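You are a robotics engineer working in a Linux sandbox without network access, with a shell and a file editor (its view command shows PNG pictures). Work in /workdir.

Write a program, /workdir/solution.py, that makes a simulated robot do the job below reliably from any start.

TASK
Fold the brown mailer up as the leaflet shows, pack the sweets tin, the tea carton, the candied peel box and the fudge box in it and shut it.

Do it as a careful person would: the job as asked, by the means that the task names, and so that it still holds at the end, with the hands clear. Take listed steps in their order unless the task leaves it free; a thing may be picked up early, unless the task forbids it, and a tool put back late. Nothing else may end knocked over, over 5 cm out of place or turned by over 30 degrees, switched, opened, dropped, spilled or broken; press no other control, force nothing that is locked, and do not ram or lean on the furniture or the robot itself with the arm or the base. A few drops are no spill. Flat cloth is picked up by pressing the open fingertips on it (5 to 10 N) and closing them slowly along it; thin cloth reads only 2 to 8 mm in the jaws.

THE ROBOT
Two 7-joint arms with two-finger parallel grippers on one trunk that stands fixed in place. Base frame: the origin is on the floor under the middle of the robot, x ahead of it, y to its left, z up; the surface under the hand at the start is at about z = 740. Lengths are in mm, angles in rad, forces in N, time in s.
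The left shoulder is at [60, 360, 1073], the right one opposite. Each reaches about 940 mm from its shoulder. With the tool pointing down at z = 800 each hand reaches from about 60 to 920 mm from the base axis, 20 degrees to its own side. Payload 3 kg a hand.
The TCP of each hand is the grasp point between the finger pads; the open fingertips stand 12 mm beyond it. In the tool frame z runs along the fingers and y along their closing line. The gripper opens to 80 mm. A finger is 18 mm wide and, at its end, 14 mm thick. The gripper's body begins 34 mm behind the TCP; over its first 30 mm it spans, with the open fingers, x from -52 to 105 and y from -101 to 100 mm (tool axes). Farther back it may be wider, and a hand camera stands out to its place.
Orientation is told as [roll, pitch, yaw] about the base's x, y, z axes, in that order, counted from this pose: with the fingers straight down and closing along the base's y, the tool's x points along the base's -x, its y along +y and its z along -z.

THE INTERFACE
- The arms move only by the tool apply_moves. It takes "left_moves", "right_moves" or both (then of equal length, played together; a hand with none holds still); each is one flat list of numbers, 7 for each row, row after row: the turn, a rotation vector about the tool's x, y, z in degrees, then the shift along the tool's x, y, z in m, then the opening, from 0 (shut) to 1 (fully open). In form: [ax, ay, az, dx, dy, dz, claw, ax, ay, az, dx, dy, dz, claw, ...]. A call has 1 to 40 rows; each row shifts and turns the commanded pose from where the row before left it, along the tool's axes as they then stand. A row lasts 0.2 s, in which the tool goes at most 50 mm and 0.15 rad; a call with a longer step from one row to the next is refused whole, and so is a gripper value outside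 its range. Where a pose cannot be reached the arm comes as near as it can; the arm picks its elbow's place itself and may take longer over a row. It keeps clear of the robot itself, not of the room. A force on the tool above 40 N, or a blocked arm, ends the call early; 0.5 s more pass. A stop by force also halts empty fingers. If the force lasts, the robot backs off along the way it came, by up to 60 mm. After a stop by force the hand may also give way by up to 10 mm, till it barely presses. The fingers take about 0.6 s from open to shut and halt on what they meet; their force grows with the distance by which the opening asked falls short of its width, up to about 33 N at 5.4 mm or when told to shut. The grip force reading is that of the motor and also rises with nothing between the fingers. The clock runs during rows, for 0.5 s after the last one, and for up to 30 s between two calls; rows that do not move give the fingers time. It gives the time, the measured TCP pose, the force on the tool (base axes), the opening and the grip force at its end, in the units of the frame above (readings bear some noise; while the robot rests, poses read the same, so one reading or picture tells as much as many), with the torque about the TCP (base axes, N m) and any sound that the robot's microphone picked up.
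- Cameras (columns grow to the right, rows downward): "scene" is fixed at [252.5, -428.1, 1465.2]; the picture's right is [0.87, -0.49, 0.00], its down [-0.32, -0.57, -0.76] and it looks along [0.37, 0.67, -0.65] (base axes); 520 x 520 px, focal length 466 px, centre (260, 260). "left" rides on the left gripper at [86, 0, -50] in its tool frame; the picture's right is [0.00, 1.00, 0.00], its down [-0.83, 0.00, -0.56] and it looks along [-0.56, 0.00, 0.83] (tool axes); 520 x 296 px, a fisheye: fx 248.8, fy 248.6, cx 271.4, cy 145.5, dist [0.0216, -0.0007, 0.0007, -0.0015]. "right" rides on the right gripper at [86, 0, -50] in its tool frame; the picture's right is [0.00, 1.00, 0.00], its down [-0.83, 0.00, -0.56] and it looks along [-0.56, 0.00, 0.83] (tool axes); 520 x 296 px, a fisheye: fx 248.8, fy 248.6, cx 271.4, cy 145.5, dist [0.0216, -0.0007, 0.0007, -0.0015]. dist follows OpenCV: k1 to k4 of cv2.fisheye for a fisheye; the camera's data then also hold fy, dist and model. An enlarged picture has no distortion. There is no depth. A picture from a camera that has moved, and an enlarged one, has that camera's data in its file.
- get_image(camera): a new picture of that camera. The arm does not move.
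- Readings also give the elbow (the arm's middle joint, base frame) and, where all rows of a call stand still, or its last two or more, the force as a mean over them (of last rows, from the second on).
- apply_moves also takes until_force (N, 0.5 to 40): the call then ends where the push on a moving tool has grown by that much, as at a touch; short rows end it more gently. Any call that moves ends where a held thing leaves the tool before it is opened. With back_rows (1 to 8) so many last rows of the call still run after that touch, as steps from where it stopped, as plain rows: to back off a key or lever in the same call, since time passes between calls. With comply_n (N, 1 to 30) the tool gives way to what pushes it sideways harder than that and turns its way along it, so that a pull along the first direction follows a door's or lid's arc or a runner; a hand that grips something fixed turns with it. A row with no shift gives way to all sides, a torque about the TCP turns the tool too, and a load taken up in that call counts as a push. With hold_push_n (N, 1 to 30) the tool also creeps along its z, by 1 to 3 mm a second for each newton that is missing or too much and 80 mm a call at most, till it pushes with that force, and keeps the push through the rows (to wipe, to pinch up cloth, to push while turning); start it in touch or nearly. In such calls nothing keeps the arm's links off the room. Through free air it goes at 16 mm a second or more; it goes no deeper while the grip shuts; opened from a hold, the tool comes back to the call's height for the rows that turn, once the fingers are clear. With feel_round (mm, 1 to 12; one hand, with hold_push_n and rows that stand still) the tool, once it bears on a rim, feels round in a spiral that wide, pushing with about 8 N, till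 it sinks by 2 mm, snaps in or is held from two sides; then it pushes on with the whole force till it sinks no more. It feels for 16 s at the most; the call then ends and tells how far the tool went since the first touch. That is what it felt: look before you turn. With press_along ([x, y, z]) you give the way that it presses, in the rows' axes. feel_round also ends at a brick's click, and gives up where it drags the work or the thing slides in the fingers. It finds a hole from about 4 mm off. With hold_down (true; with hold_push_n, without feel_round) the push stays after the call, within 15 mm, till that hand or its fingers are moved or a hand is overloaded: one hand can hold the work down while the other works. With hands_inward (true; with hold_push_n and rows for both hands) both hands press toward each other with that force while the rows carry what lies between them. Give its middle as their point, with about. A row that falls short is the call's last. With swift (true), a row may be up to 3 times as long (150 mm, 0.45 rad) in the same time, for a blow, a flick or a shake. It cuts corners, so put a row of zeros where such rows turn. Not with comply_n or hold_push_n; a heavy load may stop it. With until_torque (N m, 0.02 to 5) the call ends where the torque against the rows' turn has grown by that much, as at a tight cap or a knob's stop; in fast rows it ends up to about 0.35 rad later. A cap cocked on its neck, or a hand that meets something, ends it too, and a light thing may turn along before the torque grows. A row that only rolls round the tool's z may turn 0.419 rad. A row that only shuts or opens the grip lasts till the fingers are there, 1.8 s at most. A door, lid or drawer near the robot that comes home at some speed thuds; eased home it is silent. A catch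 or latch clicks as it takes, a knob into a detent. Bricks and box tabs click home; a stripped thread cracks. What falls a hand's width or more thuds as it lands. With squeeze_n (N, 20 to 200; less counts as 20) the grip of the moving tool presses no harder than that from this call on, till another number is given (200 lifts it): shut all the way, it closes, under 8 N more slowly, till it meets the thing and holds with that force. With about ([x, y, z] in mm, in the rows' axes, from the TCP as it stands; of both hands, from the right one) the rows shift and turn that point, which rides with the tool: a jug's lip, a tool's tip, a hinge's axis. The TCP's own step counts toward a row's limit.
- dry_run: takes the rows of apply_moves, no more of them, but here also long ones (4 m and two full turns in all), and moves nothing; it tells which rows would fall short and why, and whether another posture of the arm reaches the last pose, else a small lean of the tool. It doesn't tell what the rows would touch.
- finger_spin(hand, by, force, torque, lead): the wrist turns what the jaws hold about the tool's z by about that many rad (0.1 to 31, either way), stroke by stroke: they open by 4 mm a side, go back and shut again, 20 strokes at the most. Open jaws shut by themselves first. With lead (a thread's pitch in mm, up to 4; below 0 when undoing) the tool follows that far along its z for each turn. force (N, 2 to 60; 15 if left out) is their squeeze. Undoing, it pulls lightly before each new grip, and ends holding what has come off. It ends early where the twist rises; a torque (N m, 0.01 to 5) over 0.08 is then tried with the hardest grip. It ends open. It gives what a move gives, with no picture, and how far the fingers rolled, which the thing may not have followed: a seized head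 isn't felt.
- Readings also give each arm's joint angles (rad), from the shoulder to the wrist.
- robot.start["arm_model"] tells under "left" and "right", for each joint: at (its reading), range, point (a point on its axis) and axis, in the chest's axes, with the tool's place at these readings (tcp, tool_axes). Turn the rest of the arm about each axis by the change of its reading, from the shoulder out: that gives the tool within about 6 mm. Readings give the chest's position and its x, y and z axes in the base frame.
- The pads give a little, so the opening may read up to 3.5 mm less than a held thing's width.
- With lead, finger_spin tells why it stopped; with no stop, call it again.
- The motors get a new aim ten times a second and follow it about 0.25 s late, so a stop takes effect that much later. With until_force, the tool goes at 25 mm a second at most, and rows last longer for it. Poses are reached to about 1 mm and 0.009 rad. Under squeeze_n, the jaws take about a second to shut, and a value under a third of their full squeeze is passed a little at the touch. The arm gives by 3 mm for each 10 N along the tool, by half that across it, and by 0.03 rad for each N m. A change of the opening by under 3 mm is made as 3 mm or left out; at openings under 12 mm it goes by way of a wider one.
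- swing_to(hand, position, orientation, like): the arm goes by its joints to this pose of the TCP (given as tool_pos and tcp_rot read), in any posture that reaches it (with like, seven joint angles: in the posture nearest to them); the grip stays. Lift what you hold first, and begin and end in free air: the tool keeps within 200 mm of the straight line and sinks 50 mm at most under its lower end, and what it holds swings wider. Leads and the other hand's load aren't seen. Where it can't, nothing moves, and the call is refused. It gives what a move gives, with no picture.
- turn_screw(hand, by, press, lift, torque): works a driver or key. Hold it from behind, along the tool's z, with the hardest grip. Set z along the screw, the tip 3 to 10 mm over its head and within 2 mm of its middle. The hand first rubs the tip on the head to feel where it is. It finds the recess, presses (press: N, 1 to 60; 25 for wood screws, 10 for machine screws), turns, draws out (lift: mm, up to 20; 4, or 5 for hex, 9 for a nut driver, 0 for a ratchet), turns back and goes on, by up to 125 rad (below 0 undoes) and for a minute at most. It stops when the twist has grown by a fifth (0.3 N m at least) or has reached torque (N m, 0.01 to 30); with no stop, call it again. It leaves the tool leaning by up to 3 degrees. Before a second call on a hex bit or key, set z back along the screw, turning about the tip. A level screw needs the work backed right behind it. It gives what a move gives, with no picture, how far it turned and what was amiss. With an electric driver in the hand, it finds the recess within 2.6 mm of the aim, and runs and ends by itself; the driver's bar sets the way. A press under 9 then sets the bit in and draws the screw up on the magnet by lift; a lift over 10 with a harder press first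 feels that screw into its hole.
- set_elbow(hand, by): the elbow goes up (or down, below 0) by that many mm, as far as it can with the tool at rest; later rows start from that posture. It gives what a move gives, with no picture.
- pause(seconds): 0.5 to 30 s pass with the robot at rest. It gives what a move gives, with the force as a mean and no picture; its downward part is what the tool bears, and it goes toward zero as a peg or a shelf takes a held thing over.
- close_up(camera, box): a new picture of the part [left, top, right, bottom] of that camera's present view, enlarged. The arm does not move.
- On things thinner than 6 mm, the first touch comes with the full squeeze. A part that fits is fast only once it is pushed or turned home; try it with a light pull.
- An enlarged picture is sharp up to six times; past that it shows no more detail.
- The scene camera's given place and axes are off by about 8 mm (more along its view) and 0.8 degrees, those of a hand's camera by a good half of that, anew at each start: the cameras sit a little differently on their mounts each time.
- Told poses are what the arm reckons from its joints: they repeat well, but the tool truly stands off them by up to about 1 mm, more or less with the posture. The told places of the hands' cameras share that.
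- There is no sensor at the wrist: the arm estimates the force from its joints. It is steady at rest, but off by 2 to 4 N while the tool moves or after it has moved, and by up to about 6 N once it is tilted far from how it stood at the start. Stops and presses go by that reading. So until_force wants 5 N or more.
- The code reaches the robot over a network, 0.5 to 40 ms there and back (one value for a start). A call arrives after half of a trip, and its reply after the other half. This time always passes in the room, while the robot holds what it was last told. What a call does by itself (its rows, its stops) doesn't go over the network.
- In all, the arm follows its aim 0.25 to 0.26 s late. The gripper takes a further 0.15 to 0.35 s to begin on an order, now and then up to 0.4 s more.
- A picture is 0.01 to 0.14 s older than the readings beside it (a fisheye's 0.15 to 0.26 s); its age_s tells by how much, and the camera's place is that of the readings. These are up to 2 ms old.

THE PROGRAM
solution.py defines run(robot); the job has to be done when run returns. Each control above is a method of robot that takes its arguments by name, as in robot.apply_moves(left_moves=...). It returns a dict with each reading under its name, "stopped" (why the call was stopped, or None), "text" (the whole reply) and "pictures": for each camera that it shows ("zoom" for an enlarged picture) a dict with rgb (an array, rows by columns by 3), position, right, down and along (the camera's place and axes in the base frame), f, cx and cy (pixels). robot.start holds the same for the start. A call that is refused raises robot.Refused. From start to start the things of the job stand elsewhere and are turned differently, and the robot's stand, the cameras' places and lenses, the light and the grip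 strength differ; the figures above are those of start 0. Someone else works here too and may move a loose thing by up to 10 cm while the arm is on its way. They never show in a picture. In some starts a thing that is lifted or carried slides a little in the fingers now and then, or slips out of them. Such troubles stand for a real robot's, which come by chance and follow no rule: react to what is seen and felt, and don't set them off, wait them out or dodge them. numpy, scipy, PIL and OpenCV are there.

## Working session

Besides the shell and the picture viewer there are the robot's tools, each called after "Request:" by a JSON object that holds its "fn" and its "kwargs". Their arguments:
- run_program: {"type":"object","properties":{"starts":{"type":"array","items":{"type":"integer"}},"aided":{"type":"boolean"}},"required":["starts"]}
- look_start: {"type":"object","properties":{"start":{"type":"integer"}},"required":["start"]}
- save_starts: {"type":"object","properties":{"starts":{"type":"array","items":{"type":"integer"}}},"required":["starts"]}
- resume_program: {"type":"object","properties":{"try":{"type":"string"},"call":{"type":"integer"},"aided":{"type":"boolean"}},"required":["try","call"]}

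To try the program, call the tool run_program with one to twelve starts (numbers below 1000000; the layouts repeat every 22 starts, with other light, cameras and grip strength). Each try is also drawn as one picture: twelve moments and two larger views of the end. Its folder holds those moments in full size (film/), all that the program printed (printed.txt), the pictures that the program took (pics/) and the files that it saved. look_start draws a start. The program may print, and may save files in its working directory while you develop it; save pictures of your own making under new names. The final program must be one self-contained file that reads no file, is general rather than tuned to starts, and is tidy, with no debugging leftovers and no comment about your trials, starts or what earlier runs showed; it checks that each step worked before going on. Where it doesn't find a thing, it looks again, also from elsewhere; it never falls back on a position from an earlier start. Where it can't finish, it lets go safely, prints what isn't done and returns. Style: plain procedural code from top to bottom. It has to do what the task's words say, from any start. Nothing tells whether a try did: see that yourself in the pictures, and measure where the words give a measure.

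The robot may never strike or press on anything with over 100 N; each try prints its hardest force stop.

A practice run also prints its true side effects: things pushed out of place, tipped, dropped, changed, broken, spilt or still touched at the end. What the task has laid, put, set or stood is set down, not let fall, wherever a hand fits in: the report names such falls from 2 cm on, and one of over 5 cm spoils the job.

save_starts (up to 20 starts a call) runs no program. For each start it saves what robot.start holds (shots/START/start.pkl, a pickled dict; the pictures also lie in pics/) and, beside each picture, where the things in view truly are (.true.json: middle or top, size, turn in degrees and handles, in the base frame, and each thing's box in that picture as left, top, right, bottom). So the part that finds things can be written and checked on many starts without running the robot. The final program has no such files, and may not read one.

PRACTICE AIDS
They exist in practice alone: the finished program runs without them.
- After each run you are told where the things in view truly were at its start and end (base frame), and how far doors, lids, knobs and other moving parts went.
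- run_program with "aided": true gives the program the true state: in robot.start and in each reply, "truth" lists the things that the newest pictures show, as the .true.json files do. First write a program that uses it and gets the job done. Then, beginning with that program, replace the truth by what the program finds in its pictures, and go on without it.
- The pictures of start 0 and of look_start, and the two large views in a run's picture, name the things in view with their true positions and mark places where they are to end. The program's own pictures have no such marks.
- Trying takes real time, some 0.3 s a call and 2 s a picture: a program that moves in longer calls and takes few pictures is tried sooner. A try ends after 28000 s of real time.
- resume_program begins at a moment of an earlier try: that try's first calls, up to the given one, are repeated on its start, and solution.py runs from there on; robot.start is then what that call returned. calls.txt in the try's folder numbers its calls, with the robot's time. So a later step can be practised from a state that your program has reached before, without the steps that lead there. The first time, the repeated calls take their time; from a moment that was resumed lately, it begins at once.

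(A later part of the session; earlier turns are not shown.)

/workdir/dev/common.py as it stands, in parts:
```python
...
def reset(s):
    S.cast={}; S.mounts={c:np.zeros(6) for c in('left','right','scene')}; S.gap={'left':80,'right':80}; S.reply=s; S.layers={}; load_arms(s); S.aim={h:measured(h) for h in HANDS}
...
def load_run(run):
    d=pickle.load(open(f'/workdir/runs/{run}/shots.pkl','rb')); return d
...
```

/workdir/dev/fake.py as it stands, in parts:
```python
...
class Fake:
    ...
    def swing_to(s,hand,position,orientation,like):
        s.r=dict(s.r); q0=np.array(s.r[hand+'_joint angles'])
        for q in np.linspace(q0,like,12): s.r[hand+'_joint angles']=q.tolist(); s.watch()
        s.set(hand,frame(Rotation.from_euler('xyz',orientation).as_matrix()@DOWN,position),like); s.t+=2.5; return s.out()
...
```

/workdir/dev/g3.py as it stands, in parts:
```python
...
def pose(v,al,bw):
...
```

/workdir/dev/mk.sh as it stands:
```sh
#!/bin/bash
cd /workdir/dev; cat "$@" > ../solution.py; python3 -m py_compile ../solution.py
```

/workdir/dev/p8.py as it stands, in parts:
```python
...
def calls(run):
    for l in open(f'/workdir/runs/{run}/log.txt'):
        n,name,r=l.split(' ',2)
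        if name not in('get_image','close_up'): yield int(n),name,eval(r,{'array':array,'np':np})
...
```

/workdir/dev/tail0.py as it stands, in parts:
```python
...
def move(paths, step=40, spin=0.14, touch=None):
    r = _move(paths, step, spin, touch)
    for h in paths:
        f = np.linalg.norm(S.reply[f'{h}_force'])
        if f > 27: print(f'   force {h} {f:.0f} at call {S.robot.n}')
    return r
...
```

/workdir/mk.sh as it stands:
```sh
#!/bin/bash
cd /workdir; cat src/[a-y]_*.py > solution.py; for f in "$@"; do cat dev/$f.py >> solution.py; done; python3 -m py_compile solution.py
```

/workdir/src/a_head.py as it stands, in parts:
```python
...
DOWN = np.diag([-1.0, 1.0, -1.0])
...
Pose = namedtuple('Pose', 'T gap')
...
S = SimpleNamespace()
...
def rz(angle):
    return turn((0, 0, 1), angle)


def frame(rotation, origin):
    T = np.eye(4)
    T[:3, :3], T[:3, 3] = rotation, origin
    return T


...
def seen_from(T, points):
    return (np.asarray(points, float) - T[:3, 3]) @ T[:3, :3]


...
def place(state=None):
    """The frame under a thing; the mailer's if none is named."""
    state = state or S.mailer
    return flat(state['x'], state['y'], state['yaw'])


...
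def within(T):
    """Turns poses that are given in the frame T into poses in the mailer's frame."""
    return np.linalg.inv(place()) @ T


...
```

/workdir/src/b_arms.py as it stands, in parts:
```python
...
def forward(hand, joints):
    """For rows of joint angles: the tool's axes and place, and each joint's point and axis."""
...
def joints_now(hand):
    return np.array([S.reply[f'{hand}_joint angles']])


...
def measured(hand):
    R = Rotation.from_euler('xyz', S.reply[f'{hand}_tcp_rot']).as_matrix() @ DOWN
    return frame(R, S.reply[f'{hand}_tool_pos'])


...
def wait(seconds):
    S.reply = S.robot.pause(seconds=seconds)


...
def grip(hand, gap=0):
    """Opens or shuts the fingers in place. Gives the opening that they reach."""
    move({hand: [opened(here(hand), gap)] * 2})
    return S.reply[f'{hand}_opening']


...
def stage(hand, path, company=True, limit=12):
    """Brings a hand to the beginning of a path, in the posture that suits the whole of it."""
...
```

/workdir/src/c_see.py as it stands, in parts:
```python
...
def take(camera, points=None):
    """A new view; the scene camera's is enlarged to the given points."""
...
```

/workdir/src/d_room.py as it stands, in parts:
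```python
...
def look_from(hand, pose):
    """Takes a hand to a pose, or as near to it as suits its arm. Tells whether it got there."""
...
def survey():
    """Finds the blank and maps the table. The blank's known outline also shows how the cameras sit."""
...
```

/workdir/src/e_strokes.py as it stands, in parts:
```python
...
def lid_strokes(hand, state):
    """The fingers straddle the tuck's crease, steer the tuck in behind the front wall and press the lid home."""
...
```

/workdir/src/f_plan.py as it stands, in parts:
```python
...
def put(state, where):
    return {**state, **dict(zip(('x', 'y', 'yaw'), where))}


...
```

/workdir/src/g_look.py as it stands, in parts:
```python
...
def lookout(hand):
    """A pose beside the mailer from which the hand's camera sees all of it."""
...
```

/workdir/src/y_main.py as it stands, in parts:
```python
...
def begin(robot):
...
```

View /workdir/pics/a.png

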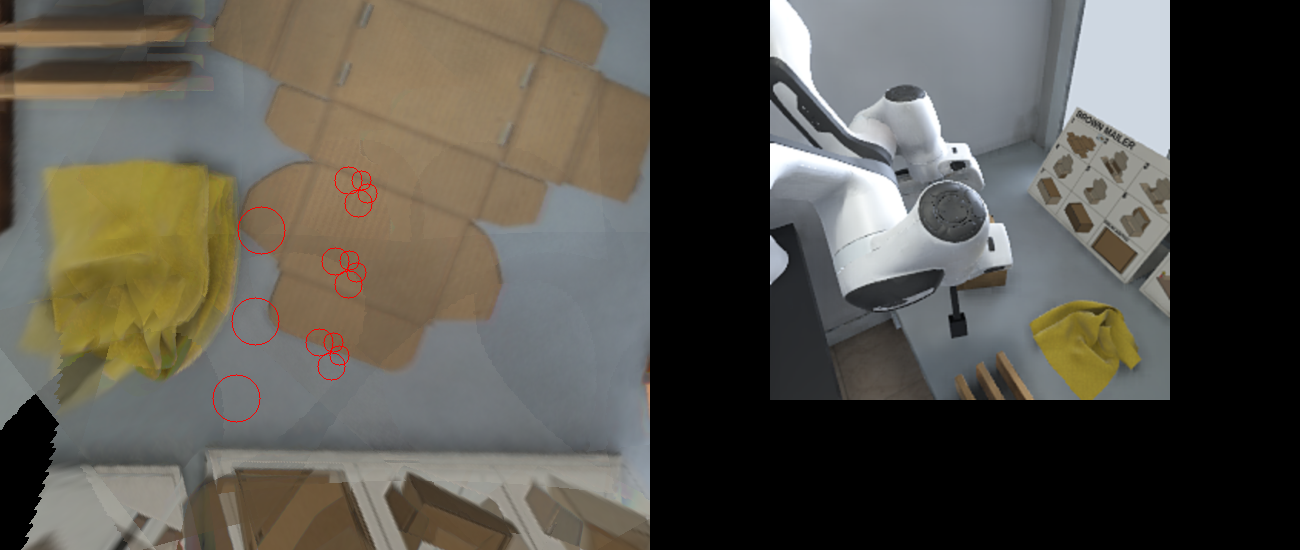

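```bash
cd /workdir && cat > dev/p12.py <<'EOF'
import sys; sys.argv=sys.argv[:1]
exec(open('/workdir/dev/p8.py').read().split('if args:')[0])
np.set_printoptions(precision=2)
for run,ns in (('092_start0',(394,395,432,433,467,468)),('092_start8',(402,403))):
    d=load_run(run); reset(d['start'])
    for n,name,r in calls(run):
        if n in ns:
            S.reply=r; S.mailer=[s['mailer'] for s in d['shots'] if s['n']<n][-1]; sh=forward('right',joints_now('right')); sl=forward('left',joints_now('left'))
            print(run[-2:],n,r['clock'],'F',r['right_force'],'T',r['right_ft_torque'],'LF',r['left_force'],r['left_ft_torque'],'q',r['right_joint angles'],'ql',np.round(r['left_joint angles'],2)[4:],'wr',seen_from(place(),sh.points[0,5]).round(),seen_from(place(),sl.points[0,5]).round())
    print([ (c,np.round(seen_from(measured(c) if 0 else frame(Rotation.from_euler('xyz',d['start'][c+'_tcp_rot']).as_matrix()@DOWN,d['start'][c+'_tool_pos']),p['position']))) for c,p in d['start']['pictures'].items() if c!='scene'])
EOF
python3 dev/p12.py; ls runs/092_start0/film runs/092_start0 | head -30; grep -E "^(39[3-6]) " runs/092_start0/calls.txt | cut -c1-400
```

```text
t0 394 657.6 F [2.0, 0.3, -1.1] T [0.0, 0.18, -0.05] LF [-0.5, -1.3, 2.5] [0.07, -0.03, -0.06] q [-0.021, 0.473, 0.466, 1.998, 0.583, 0.806, -2.004] ql [-0.08  0.25 -1.4 ] wr [254. 121. 350.] [ -15. -143.  322.]
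t0 395 659.2 F [5.6, -0.4, 4.5] T [0.17, 0.26, -0.07] LF [-0.7, -1.3, 3.5] [0.03, -0.1, -0.17] q [0.079, 0.717, 0.449, 1.854, 0.532, 0.675, -1.983] ql [-0.08  0.25 -1.4 ] wr [207. 116. 269.] [ -15. -143.  322.]
t0 432 728.5 F [5.2, 0.2, 0.5] T [0.07, 0.37, 0.05] LF [-0.3, -1.6, 3.0] [0.07, -0.07, -0.11] q [-0.014, 0.707, 0.419, 1.599, 0.389, 1.037, -1.986] ql [-0.83  0.51 -0.79] wr [255. 121. 350.] [ -61. -120.  327.]
t0 433 730.1 F [5.2, 0.0, 4.0] T [0.11, 0.32, 0.02] LF [0.3, -1.8, 2.1] [0.03, -0.15, -0.23] q [0.077, 0.916, 0.417, 1.468, 0.356, 0.922, -1.974] ql [-0.83  0.51 -0.79] wr [208. 113. 269.] [ -62. -119.  327.]
t0 467 795.8 F [5.3, 1.2, 0.0] T [-0.14, 0.42, 0.29] LF [-2.4, -0.3, 2.3] [-0.11, -0.23, -0.16] q [0.195, 0.901, 0.096, 1.183, 0.555, 1.246, -2.002] ql [ 0.23  0.49 -1.63] wr [254. 121. 349.] [   6. -144.  322.]
t0 468 797.4 F [1.7, 0.9, 4.0] T [-0.04, 0.23, 0.16] LF [-1.8, -0.9, 1.5] [-0.04, -0.26, -0.26] q [0.251, 1.141, 0.133, 0.963, 0.534, 1.169, -1.974] ql [ 0.23  0.49 -1.63] wr [206. 113. 268.] [   5. -143.  322.]
[('right', array([ 87.,   2., -50.])), ('left', array([ 87.,  -1., -51.]))]
t8 402 684.5 F [-0.5, 0.7, 0.3] T [-0.23, -0.03, 0.03] LF [1.0, 0.0, 3.2] [0.14, 0.16, 0.06] q [-0.101, 0.771, 0.534, 1.529, 0.218, 1.168, -2.054] ql [-0.12  0.35 -0.97] wr [250. 121. 353.] [ -50. -129.  326.]
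t8 403 686.0 F [-0.4, -0.1, 0.6] T [-0.08, -0.14, 0.05] LF [1.3, -0.4, 2.7] [0.13, 0.17, 0.03] q [0.031, 1.012, 0.504, 1.429, 0.175, 0.997, -2.033] ql [-0.12  0.35 -0.97] wr [191. 107. 238.] [ -50. -129.  326.]
[('right', array([ 84.,   2., -50.])), ('left', array([ 87.,   1., -51.]))]
runs/092_start0:
calls.txt
film
film.png
log.txt
looks.txt
pics
printed.txt
shots.pkl
solution.py

runs/092_start0/film:
00_0s.png
01_41s.png
02_74s.png
03_100s.png
04_144s.png
05_210s.png
06_295s.png
07_410s.png
08_566s.png
09_664s.png
10_778s.png
11_882s.png
393 655.9 s swing_to
394 657.6 s apply_moves
395 659.2 s apply_moves
396 660.5 s apply_moves
```

```bash
cd /workdir && cat > dev/s_probe.py <<'EOF'

def main(robot):
    begin(robot)
    survey(); S.layers.pop('low')
    R = Rotation.from_euler('xyz', [-0.005, -0.613, 1.979]).as_matrix() @ DOWN
    first = True
    for x, y in ((591, 5), (591, 18), (591, 32), (675, -5), (757, -20), (757, 5)):
        top, low = (Pose(within(frame(R, (x, y, 740 + z))), 0) for z in (125, 42))
        if first: stage('right', [top, low])
        else: move({'right': [top]}, 30)
        hit = move({'right': [low]}, 5, touch=8)
        print(x, y, hit, round(S.reply['right_tool_pos'][2] - 740, 1), S.reply['right_force'], S.reply['right_ft_torque'])
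        if first:
            look_from('left', Pose(within(frame(rz(-20) @ DOWN, (560, 170, 740 + 250))), 80)); wait(0.5)
            take('scene', np.array([(560, -160, 740), (720, 20, 850)])); take('scene'); take('right'); first = False
        move({'right': [top]}, 30)
EOF
./mk.sh tail0 s_probe
```

```text
(no output)
```

Request:
{"fn": "run_program", "kwargs": {"starts": [0], "aided": true}}

```text
start 0: the program ran to its end; ended at 57 s after 35 calls; force stops 0; side effects: none; picture: runs/093_start0/film.png
truly, at the start (base frame, mm): brown mailer middle [474.0, 84.0, 741.0], turned -110.0 degrees; sweets tin middle [402.0, 426.0, 750.0], turned -148.0 degrees; brown mailer inside top [478.0, 83.0, 743.0], turned -110.0 degrees; tea carton middle [516.0, 421.0, 750.0], turned -43.0 degrees; candied peel box middle [775.0, 338.0, 749.0], turned -84.0 degrees; fudge box middle [625.0, 376.0, 750.0], turned 46.0 degrees; brown mailer front wall middle [390.0, 116.0, 741.0], turned to 0.0 degrees (shut 90.0, open 0.0); brown mailer right front ear middle [350.0, 6.0, 741.0], turned to -0.0 degrees (shut 90.0, open 0.0); brown mailer right outer wall middle [431.0, -33.0, 741.0], turned to -0.0 degrees (shut 90.0, open 0.0); brown mailer right wall top middle [419.0, -66.0, 741.0], turned to 0.0 degrees (shut 90.0, open 0.0); brown mailer back wall middle [559.0, 53.0, 741.0], turned to -0.0 degrees (shut 90.0, open 0.0); brown mailer right inner wall middle [407.0, -98.0, 741.0], turned to 0.0 degrees (shut 90.0, open 0.0); brown mailer right back ear middle [517.0, -56.0, 741.0], turned to 0.0 degrees (shut 90.0, open 0.0); brown mailer left front ear middle [431.0, 224.0, 741.0], turned to -0.0 degrees (shut 90.0, open 0.0); brown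 mailer left outer wall middle [518.0, 201.0, 741.0], turned to -0.0 degrees (shut 90.0, open 0.0); brown mailer left wall top middle [530.0, 234.0, 741.0], turned to 0.0 degrees (shut 90.0, open 0.0)
truly, at the end (base frame, mm): brown mailer middle [474.0, 84.0, 741.0], turned -110.0 degrees; sweets tin middle [402.0, 426.0, 750.0], turned -148.0 degrees; brown mailer inside top [478.0, 83.0, 743.0], turned -110.0 degrees; tea carton middle [516.0, 421.0, 750.0], turned -43.0 degrees; candied peel box middle [775.0, 338.0, 749.0], turned -84.0 degrees; fudge box middle [625.0, 376.0, 750.0], turned 46.0 degrees; brown mailer tuck flap middle [722.0, -8.0, 741.0], turned to -0.0 degrees (shut 90.0, open 0.0); brown mailer lid middle [643.0, 22.0, 741.0], turned to -0.0 degrees (shut 90.0, open 0.0); brown mailer left lid wing middle [680.0, 120.0, 741.0], turned to 0.0 degrees (shut 90.0, open 0.0); leaflet middle [945.0, 60.0, 873.0], turned -91.0 degrees; brown mailer right lid wing middle [606.0, -77.0, 741.0], turned to 0.0 degrees (shut 90.0, open 0.0); brown mailer back wall middle [559.0, 53.0, 741.0], turned to -0.0 degrees (shut 90.0, open 0.0); brown mailer left back ear middle [598.0, 162.0, 741.0], turned to 0.0 degrees (shut 90.0, open 0.0); brown mailer left outer wall middle [518.0, 201.0, 741.0], turned to -0.0 degrees (shut 90.0, open 0.0); napkin middle [672.0, -208.0, 757.0], its own corners [[685.0, -227.0, 740.0], [713.0, -304.0, 768.0], [567.0, -308.0, 741.0], [589.0, -131.0, 741.0]], 32% lying open; brown mailer left wall top middle [530.0, 234.0, 741.0], turned to 0.0 degrees (shut 90.0, open 0.0)
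truly, parts that move: brown mailer front wall turns from 90 (shut) to 0 (open) degrees: 0 at the start, 0 to 0 on the way, 0 at the end; brown mailer right front ear turns from 90 (shut) to 0 (open) degrees: -0 at the start, -0 to -0 on the way, -0 at the end; brown mailer right outer wall turns from 90 (shut) to 0 (open) degrees: -0 at the start, -0 to -0 on the way, -0 at the end; brown mailer right wall top turns from 90 (shut) to 0 (open) degrees: 0 at the start, 0 to 0 on the way, 0 at the end; brown mailer back wall turns from 90 (shut) to 0 (open) degrees: -0 at the start, -0 to -0 on the way, -0 at the end; brown mailer right inner wall turns from 90 (shut) to 0 (open) degrees: 0 at the start, 0 to 0 on the way, 0 at the end; brown mailer right back ear turns from 90 (shut) to 0 (open) degrees: 0 at the start, 0 to 0 on the way, 0 at the end; brown mailer left front ear turns from 90 (shut) to 0 (open) degrees: -0 at the start, -0 to -0 on the way, -0 at the end
[11] survey (473.6,85.5,-110.4)   | off -1.3,-0.9,-0.4 {'swe': (401, 426, 32), 'tea': (515, 421, 137), 'can': (772, 338, 97), 'fud': (624, 376, 45)}
591 5 False 42.2 [2.2, 2.5, -1.7] [-0.05, 0.32, -0.07]
591 18 False 42.0 [2.9, 1.3, -0.9] [-0.19, 0.34, 0.02]
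591 32 False 41.7 [4.4, 0.5, 0.1] [-0.05, 0.47, 0.02]
675 -5 False 41.7 [3.9, 1.3, 0.1] [-0.41, 0.37, 0.04]
757 -20 False 42.1 [3.5, 0.6, 0.0] [0.04, 0.29, -0.04]
757 5 False 41.7 [2.5, -0.4, 0.6] [0.11, 0.09, -0.03]
real 71 cpu 4 clock 56.7
```

```bash
cd /workdir && cat > dev/s_probe.py <<'EOF'

def main(robot):
    begin(robot)
    survey(); S.layers.pop('low')
    S.mailer = put(S.mailer, (522.8, 120.4, -111.9))
    st = lid_strokes('left', S.mailer)
    lp = st[2].paths['left'][-1]; top, low = st[3].paths['right'][0], st[4].paths['right'][0]
    def to(hand, pose, like):
        T = place() @ pose.T
        S.reply = robot.swing_to(hand=hand, position=T[:3, 3].tolist(), like=like, orientation=Rotation.from_matrix(T[:3, :3] @ DOWN).as_euler('xyz').tolist())
        S.aim[hand] = T; grip(hand, pose.gap)
    look_from('right', lookout('right'))
    to('left', lp, [0.445, 0.168, 0.028, 2.517, -0.082, 0.251, -1.403])
    to('right', top, [-0.021, 0.473, 0.466, 1.998, 0.583, 0.806, -2.004])
    for step, touch in ((5, 8), (30, None)):
        try: hit = move({'right': [low]}, step, touch=touch)
        except Trouble as t: hit = t
        print(step, hit, *(S.reply[k] for k in ('right_tool_pos', 'right_force', 'right_ft_torque', 'left_tool_pos', 'left_force')))
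        take('scene', np.array([(450, -100, 740), (650, 200, 950)])); take('left'); take('right')
        move({'right': [top]}, 30)
EOF
./mk.sh tail0 s_probe
```

```text
(no output)
```

Request:
{"fn": "run_program", "kwargs": {"starts": [0]}}

```text
start 0: the program ran to its end; ended at 33 s after 26 calls; force stops 0; side effects: none; picture: runs/094_start0/film.png
truly, at the start (base frame, mm): brown mailer middle [474.0, 84.0, 741.0], turned -110.0 degrees; sweets tin middle [402.0, 426.0, 750.0], turned -148.0 degrees; brown mailer inside top [478.0, 83.0, 743.0], turned -110.0 degrees; tea carton middle [516.0, 421.0, 750.0], turned -43.0 degrees; candied peel box middle [775.0, 338.0, 749.0], turned -84.0 degrees; fudge box middle [625.0, 376.0, 750.0], turned 46.0 degrees; brown mailer front wall middle [390.0, 116.0, 741.0], turned to 0.0 degrees (shut 90.0, open 0.0); brown mailer right front ear middle [350.0, 6.0, 741.0], turned to -0.0 degrees (shut 90.0, open 0.0); brown mailer right outer wall middle [431.0, -33.0, 741.0], turned to -0.0 degrees (shut 90.0, open 0.0); brown mailer right wall top middle [419.0, -66.0, 741.0], turned to 0.0 degrees (shut 90.0, open 0.0); brown mailer back wall middle [559.0, 53.0, 741.0], turned to -0.0 degrees (shut 90.0, open 0.0); brown mailer right inner wall middle [407.0, -98.0, 741.0], turned to 0.0 degrees (shut 90.0, open 0.0); brown mailer right back ear middle [517.0, -56.0, 741.0], turned to 0.0 degrees (shut 90.0, open 0.0); brown mailer left front ear middle [431.0, 224.0, 741.0], turned to -0.0 degrees (shut 90.0, open 0.0); brown mailer left outer wall middle [518.0, 201.0, 741.0], turned to -0.0 degrees (shut 90.0, open 0.0); brown mailer left wall top middle [530.0, 234.0, 741.0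], turned to 0.0 degrees (shut 90.0, open 0.0)
truly, at the end (base frame, mm): brown mailer middle [474.0, 84.0, 741.0], turned -110.0 degrees; sweets tin middle [402.0, 426.0, 750.0], turned -148.0 degrees; brown mailer inside top [478.0, 83.0, 743.0], turned -110.0 degrees; tea carton middle [516.0, 421.0, 750.0], turned -43.0 degrees; candied peel box middle [775.0, 338.0, 749.0], turned -84.0 degrees; fudge box middle [625.0, 376.0, 750.0], turned 46.0 degrees; brown mailer left outer wall middle [518.0, 201.0, 741.0], turned to -0.0 degrees (shut 90.0, open 0.0); brown mailer back wall middle [559.0, 53.0, 741.0], turned to -0.0 degrees (shut 90.0, open 0.0); brown mailer right lid wing middle [606.0, -77.0, 741.0], turned to 0.0 degrees (shut 90.0, open 0.0); brown mailer left back ear middle [598.0, 162.0, 741.0], turned to 0.0 degrees (shut 90.0, open 0.0); brown mailer right back ear middle [517.0, -56.0, 741.0], turned to 0.0 degrees (shut 90.0, open 0.0); brown mailer left wall top middle [530.0, 234.0, 741.0], turned to 0.0 degrees (shut 90.0, open 0.0); brown mailer front wall middle [390.0, 116.0, 741.0], turned to 0.0 degrees (shut 90.0, open 0.0); brown mailer left front ear middle [431.0, 224.0, 741.0], turned to -0.0 degrees (shut 90.0, open 0.0); brown mailer lid middle [643.0, 22.0, 741.0], turned to -0.0 degrees (shut 90.0, open 0.0); brown mailer left inner wall middle [542.0, 266.0, 741.0], turned to 0.0 degrees (shut 90.0, open 0.0)
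truly, parts that move: brown mailer front wall turns from 90 (shut) to 0 (open) degrees: 0 at the start, 0 to 0 on the way, 0 at the end; brown mailer right front ear turns from 90 (shut) to 0 (open) degrees: -0 at the start, -0 to -0 on the way, -0 at the end; brown mailer right outer wall turns from 90 (shut) to 0 (open) degrees: -0 at the start, -0 to -0 on the way, -0 at the end; brown mailer right wall top turns from 90 (shut) to 0 (open) degrees: 0 at the start, 0 to 0 on the way, 0 at the end; brown mailer back wall turns from 90 (shut) to 0 (open) degrees: -0 at the start, -0 to -0 on the way, -0 at the end; brown mailer right inner wall turns from 90 (shut) to 0 (open) degrees: 0 at the start, 0 to 0 on the way, 0 at the end; brown mailer right back ear turns from 90 (shut) to 0 (open) degrees: 0 at the start, 0 to 0 on the way, 0 at the end; brown mailer left front ear turns from 90 (shut) to 0 (open) degrees: -0 at the start, -0 to -0 on the way, -0 at the end
[11] survey (473.6,85.5,-110.4)   {'swe': (402, 426, 32), 'tea': (515, 421, 137), 'can': (772, 338, 97), 'fud': (624, 376, 45)}
5 False [588.2, 14.4, 785.4] [2.1, 0.7, 2.6] [-0.35, 0.11, -0.15] [509.2, 126.3, 877.6] [-0.3, -0.4, -0.5]
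30 False [588.0, 14.1, 785.6] [2.8, 1.2, -0.6] [-0.13, 0.12, -0.16] [509.1, 126.2, 877.7] [-0.2, -0.7, 0.4]
real 57 cpu 4 clock 33.0
```

```bash
cd /workdir && ls && wc -l src/*.py && cat mk.sh && ls dev | head -100
```

```text
__pycache__
dev
mk.sh
pics
runs
shots
solution.py
src
start0
  249 src/a_head.py
  278 src/b_arms.py
  242 src/c_see.py
  160 src/d_room.py
  419 src/e_strokes.py
  288 src/f_plan.py
   82 src/g_look.py
  239 src/h_pack.py
   45 src/y_main.py
 2002 total
#!/bin/bash
cd /workdir; cat src/[a-y]_*.py > solution.py; for f in "$@"; do cat dev/$f.py >> solution.py; done; python3 -m py_compile solution.py
aid.py
arm.py
col.py
common.py
e1.py
e10.py
e11.py
e12.py
e13.py
e14.py
e15.py
e16.py
e17.py
e18.py
e2.py
e3.py
e4.py
e5.py
e6.py
e7.py
e8.py
e9.py
ed.py
f1.py
f10.py
f11.py
f12.py
f2.py
f3.py
f4.py
f5.py
f6.py
f7.py
f8.py
f9.py
fake.py
g1.py
g2.py
g3.py
g4.py
geo.py
items.py
jl.py
k1.py
k2.py
kin.py
lay.py
lg.py
lib0.py
m1.py
m2.py
m3.py
mk.sh
ops.py
ops2.py
ops3.py
ops4.py
p1.py
p10.py
p11.py
p12.py
p2.py
p3.py
p4.py
p5.py
p6.py
p7.py
p8.py
p9.py
q1.py
rect.py
res.py
s1.py
s2.py
s3.py
s_probe.py
s_unc.py
sv.py
t0.py
tail0.py
top.py
top2.py
v1.py
v10.py
v11.py
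v12.py
v2.py
v3.py
v4.py
v5.py
v6.py
v7.py
v8.py
v9.py
w1.py
w2.py
w3.py
w4.py
w5.py
wall.py
```

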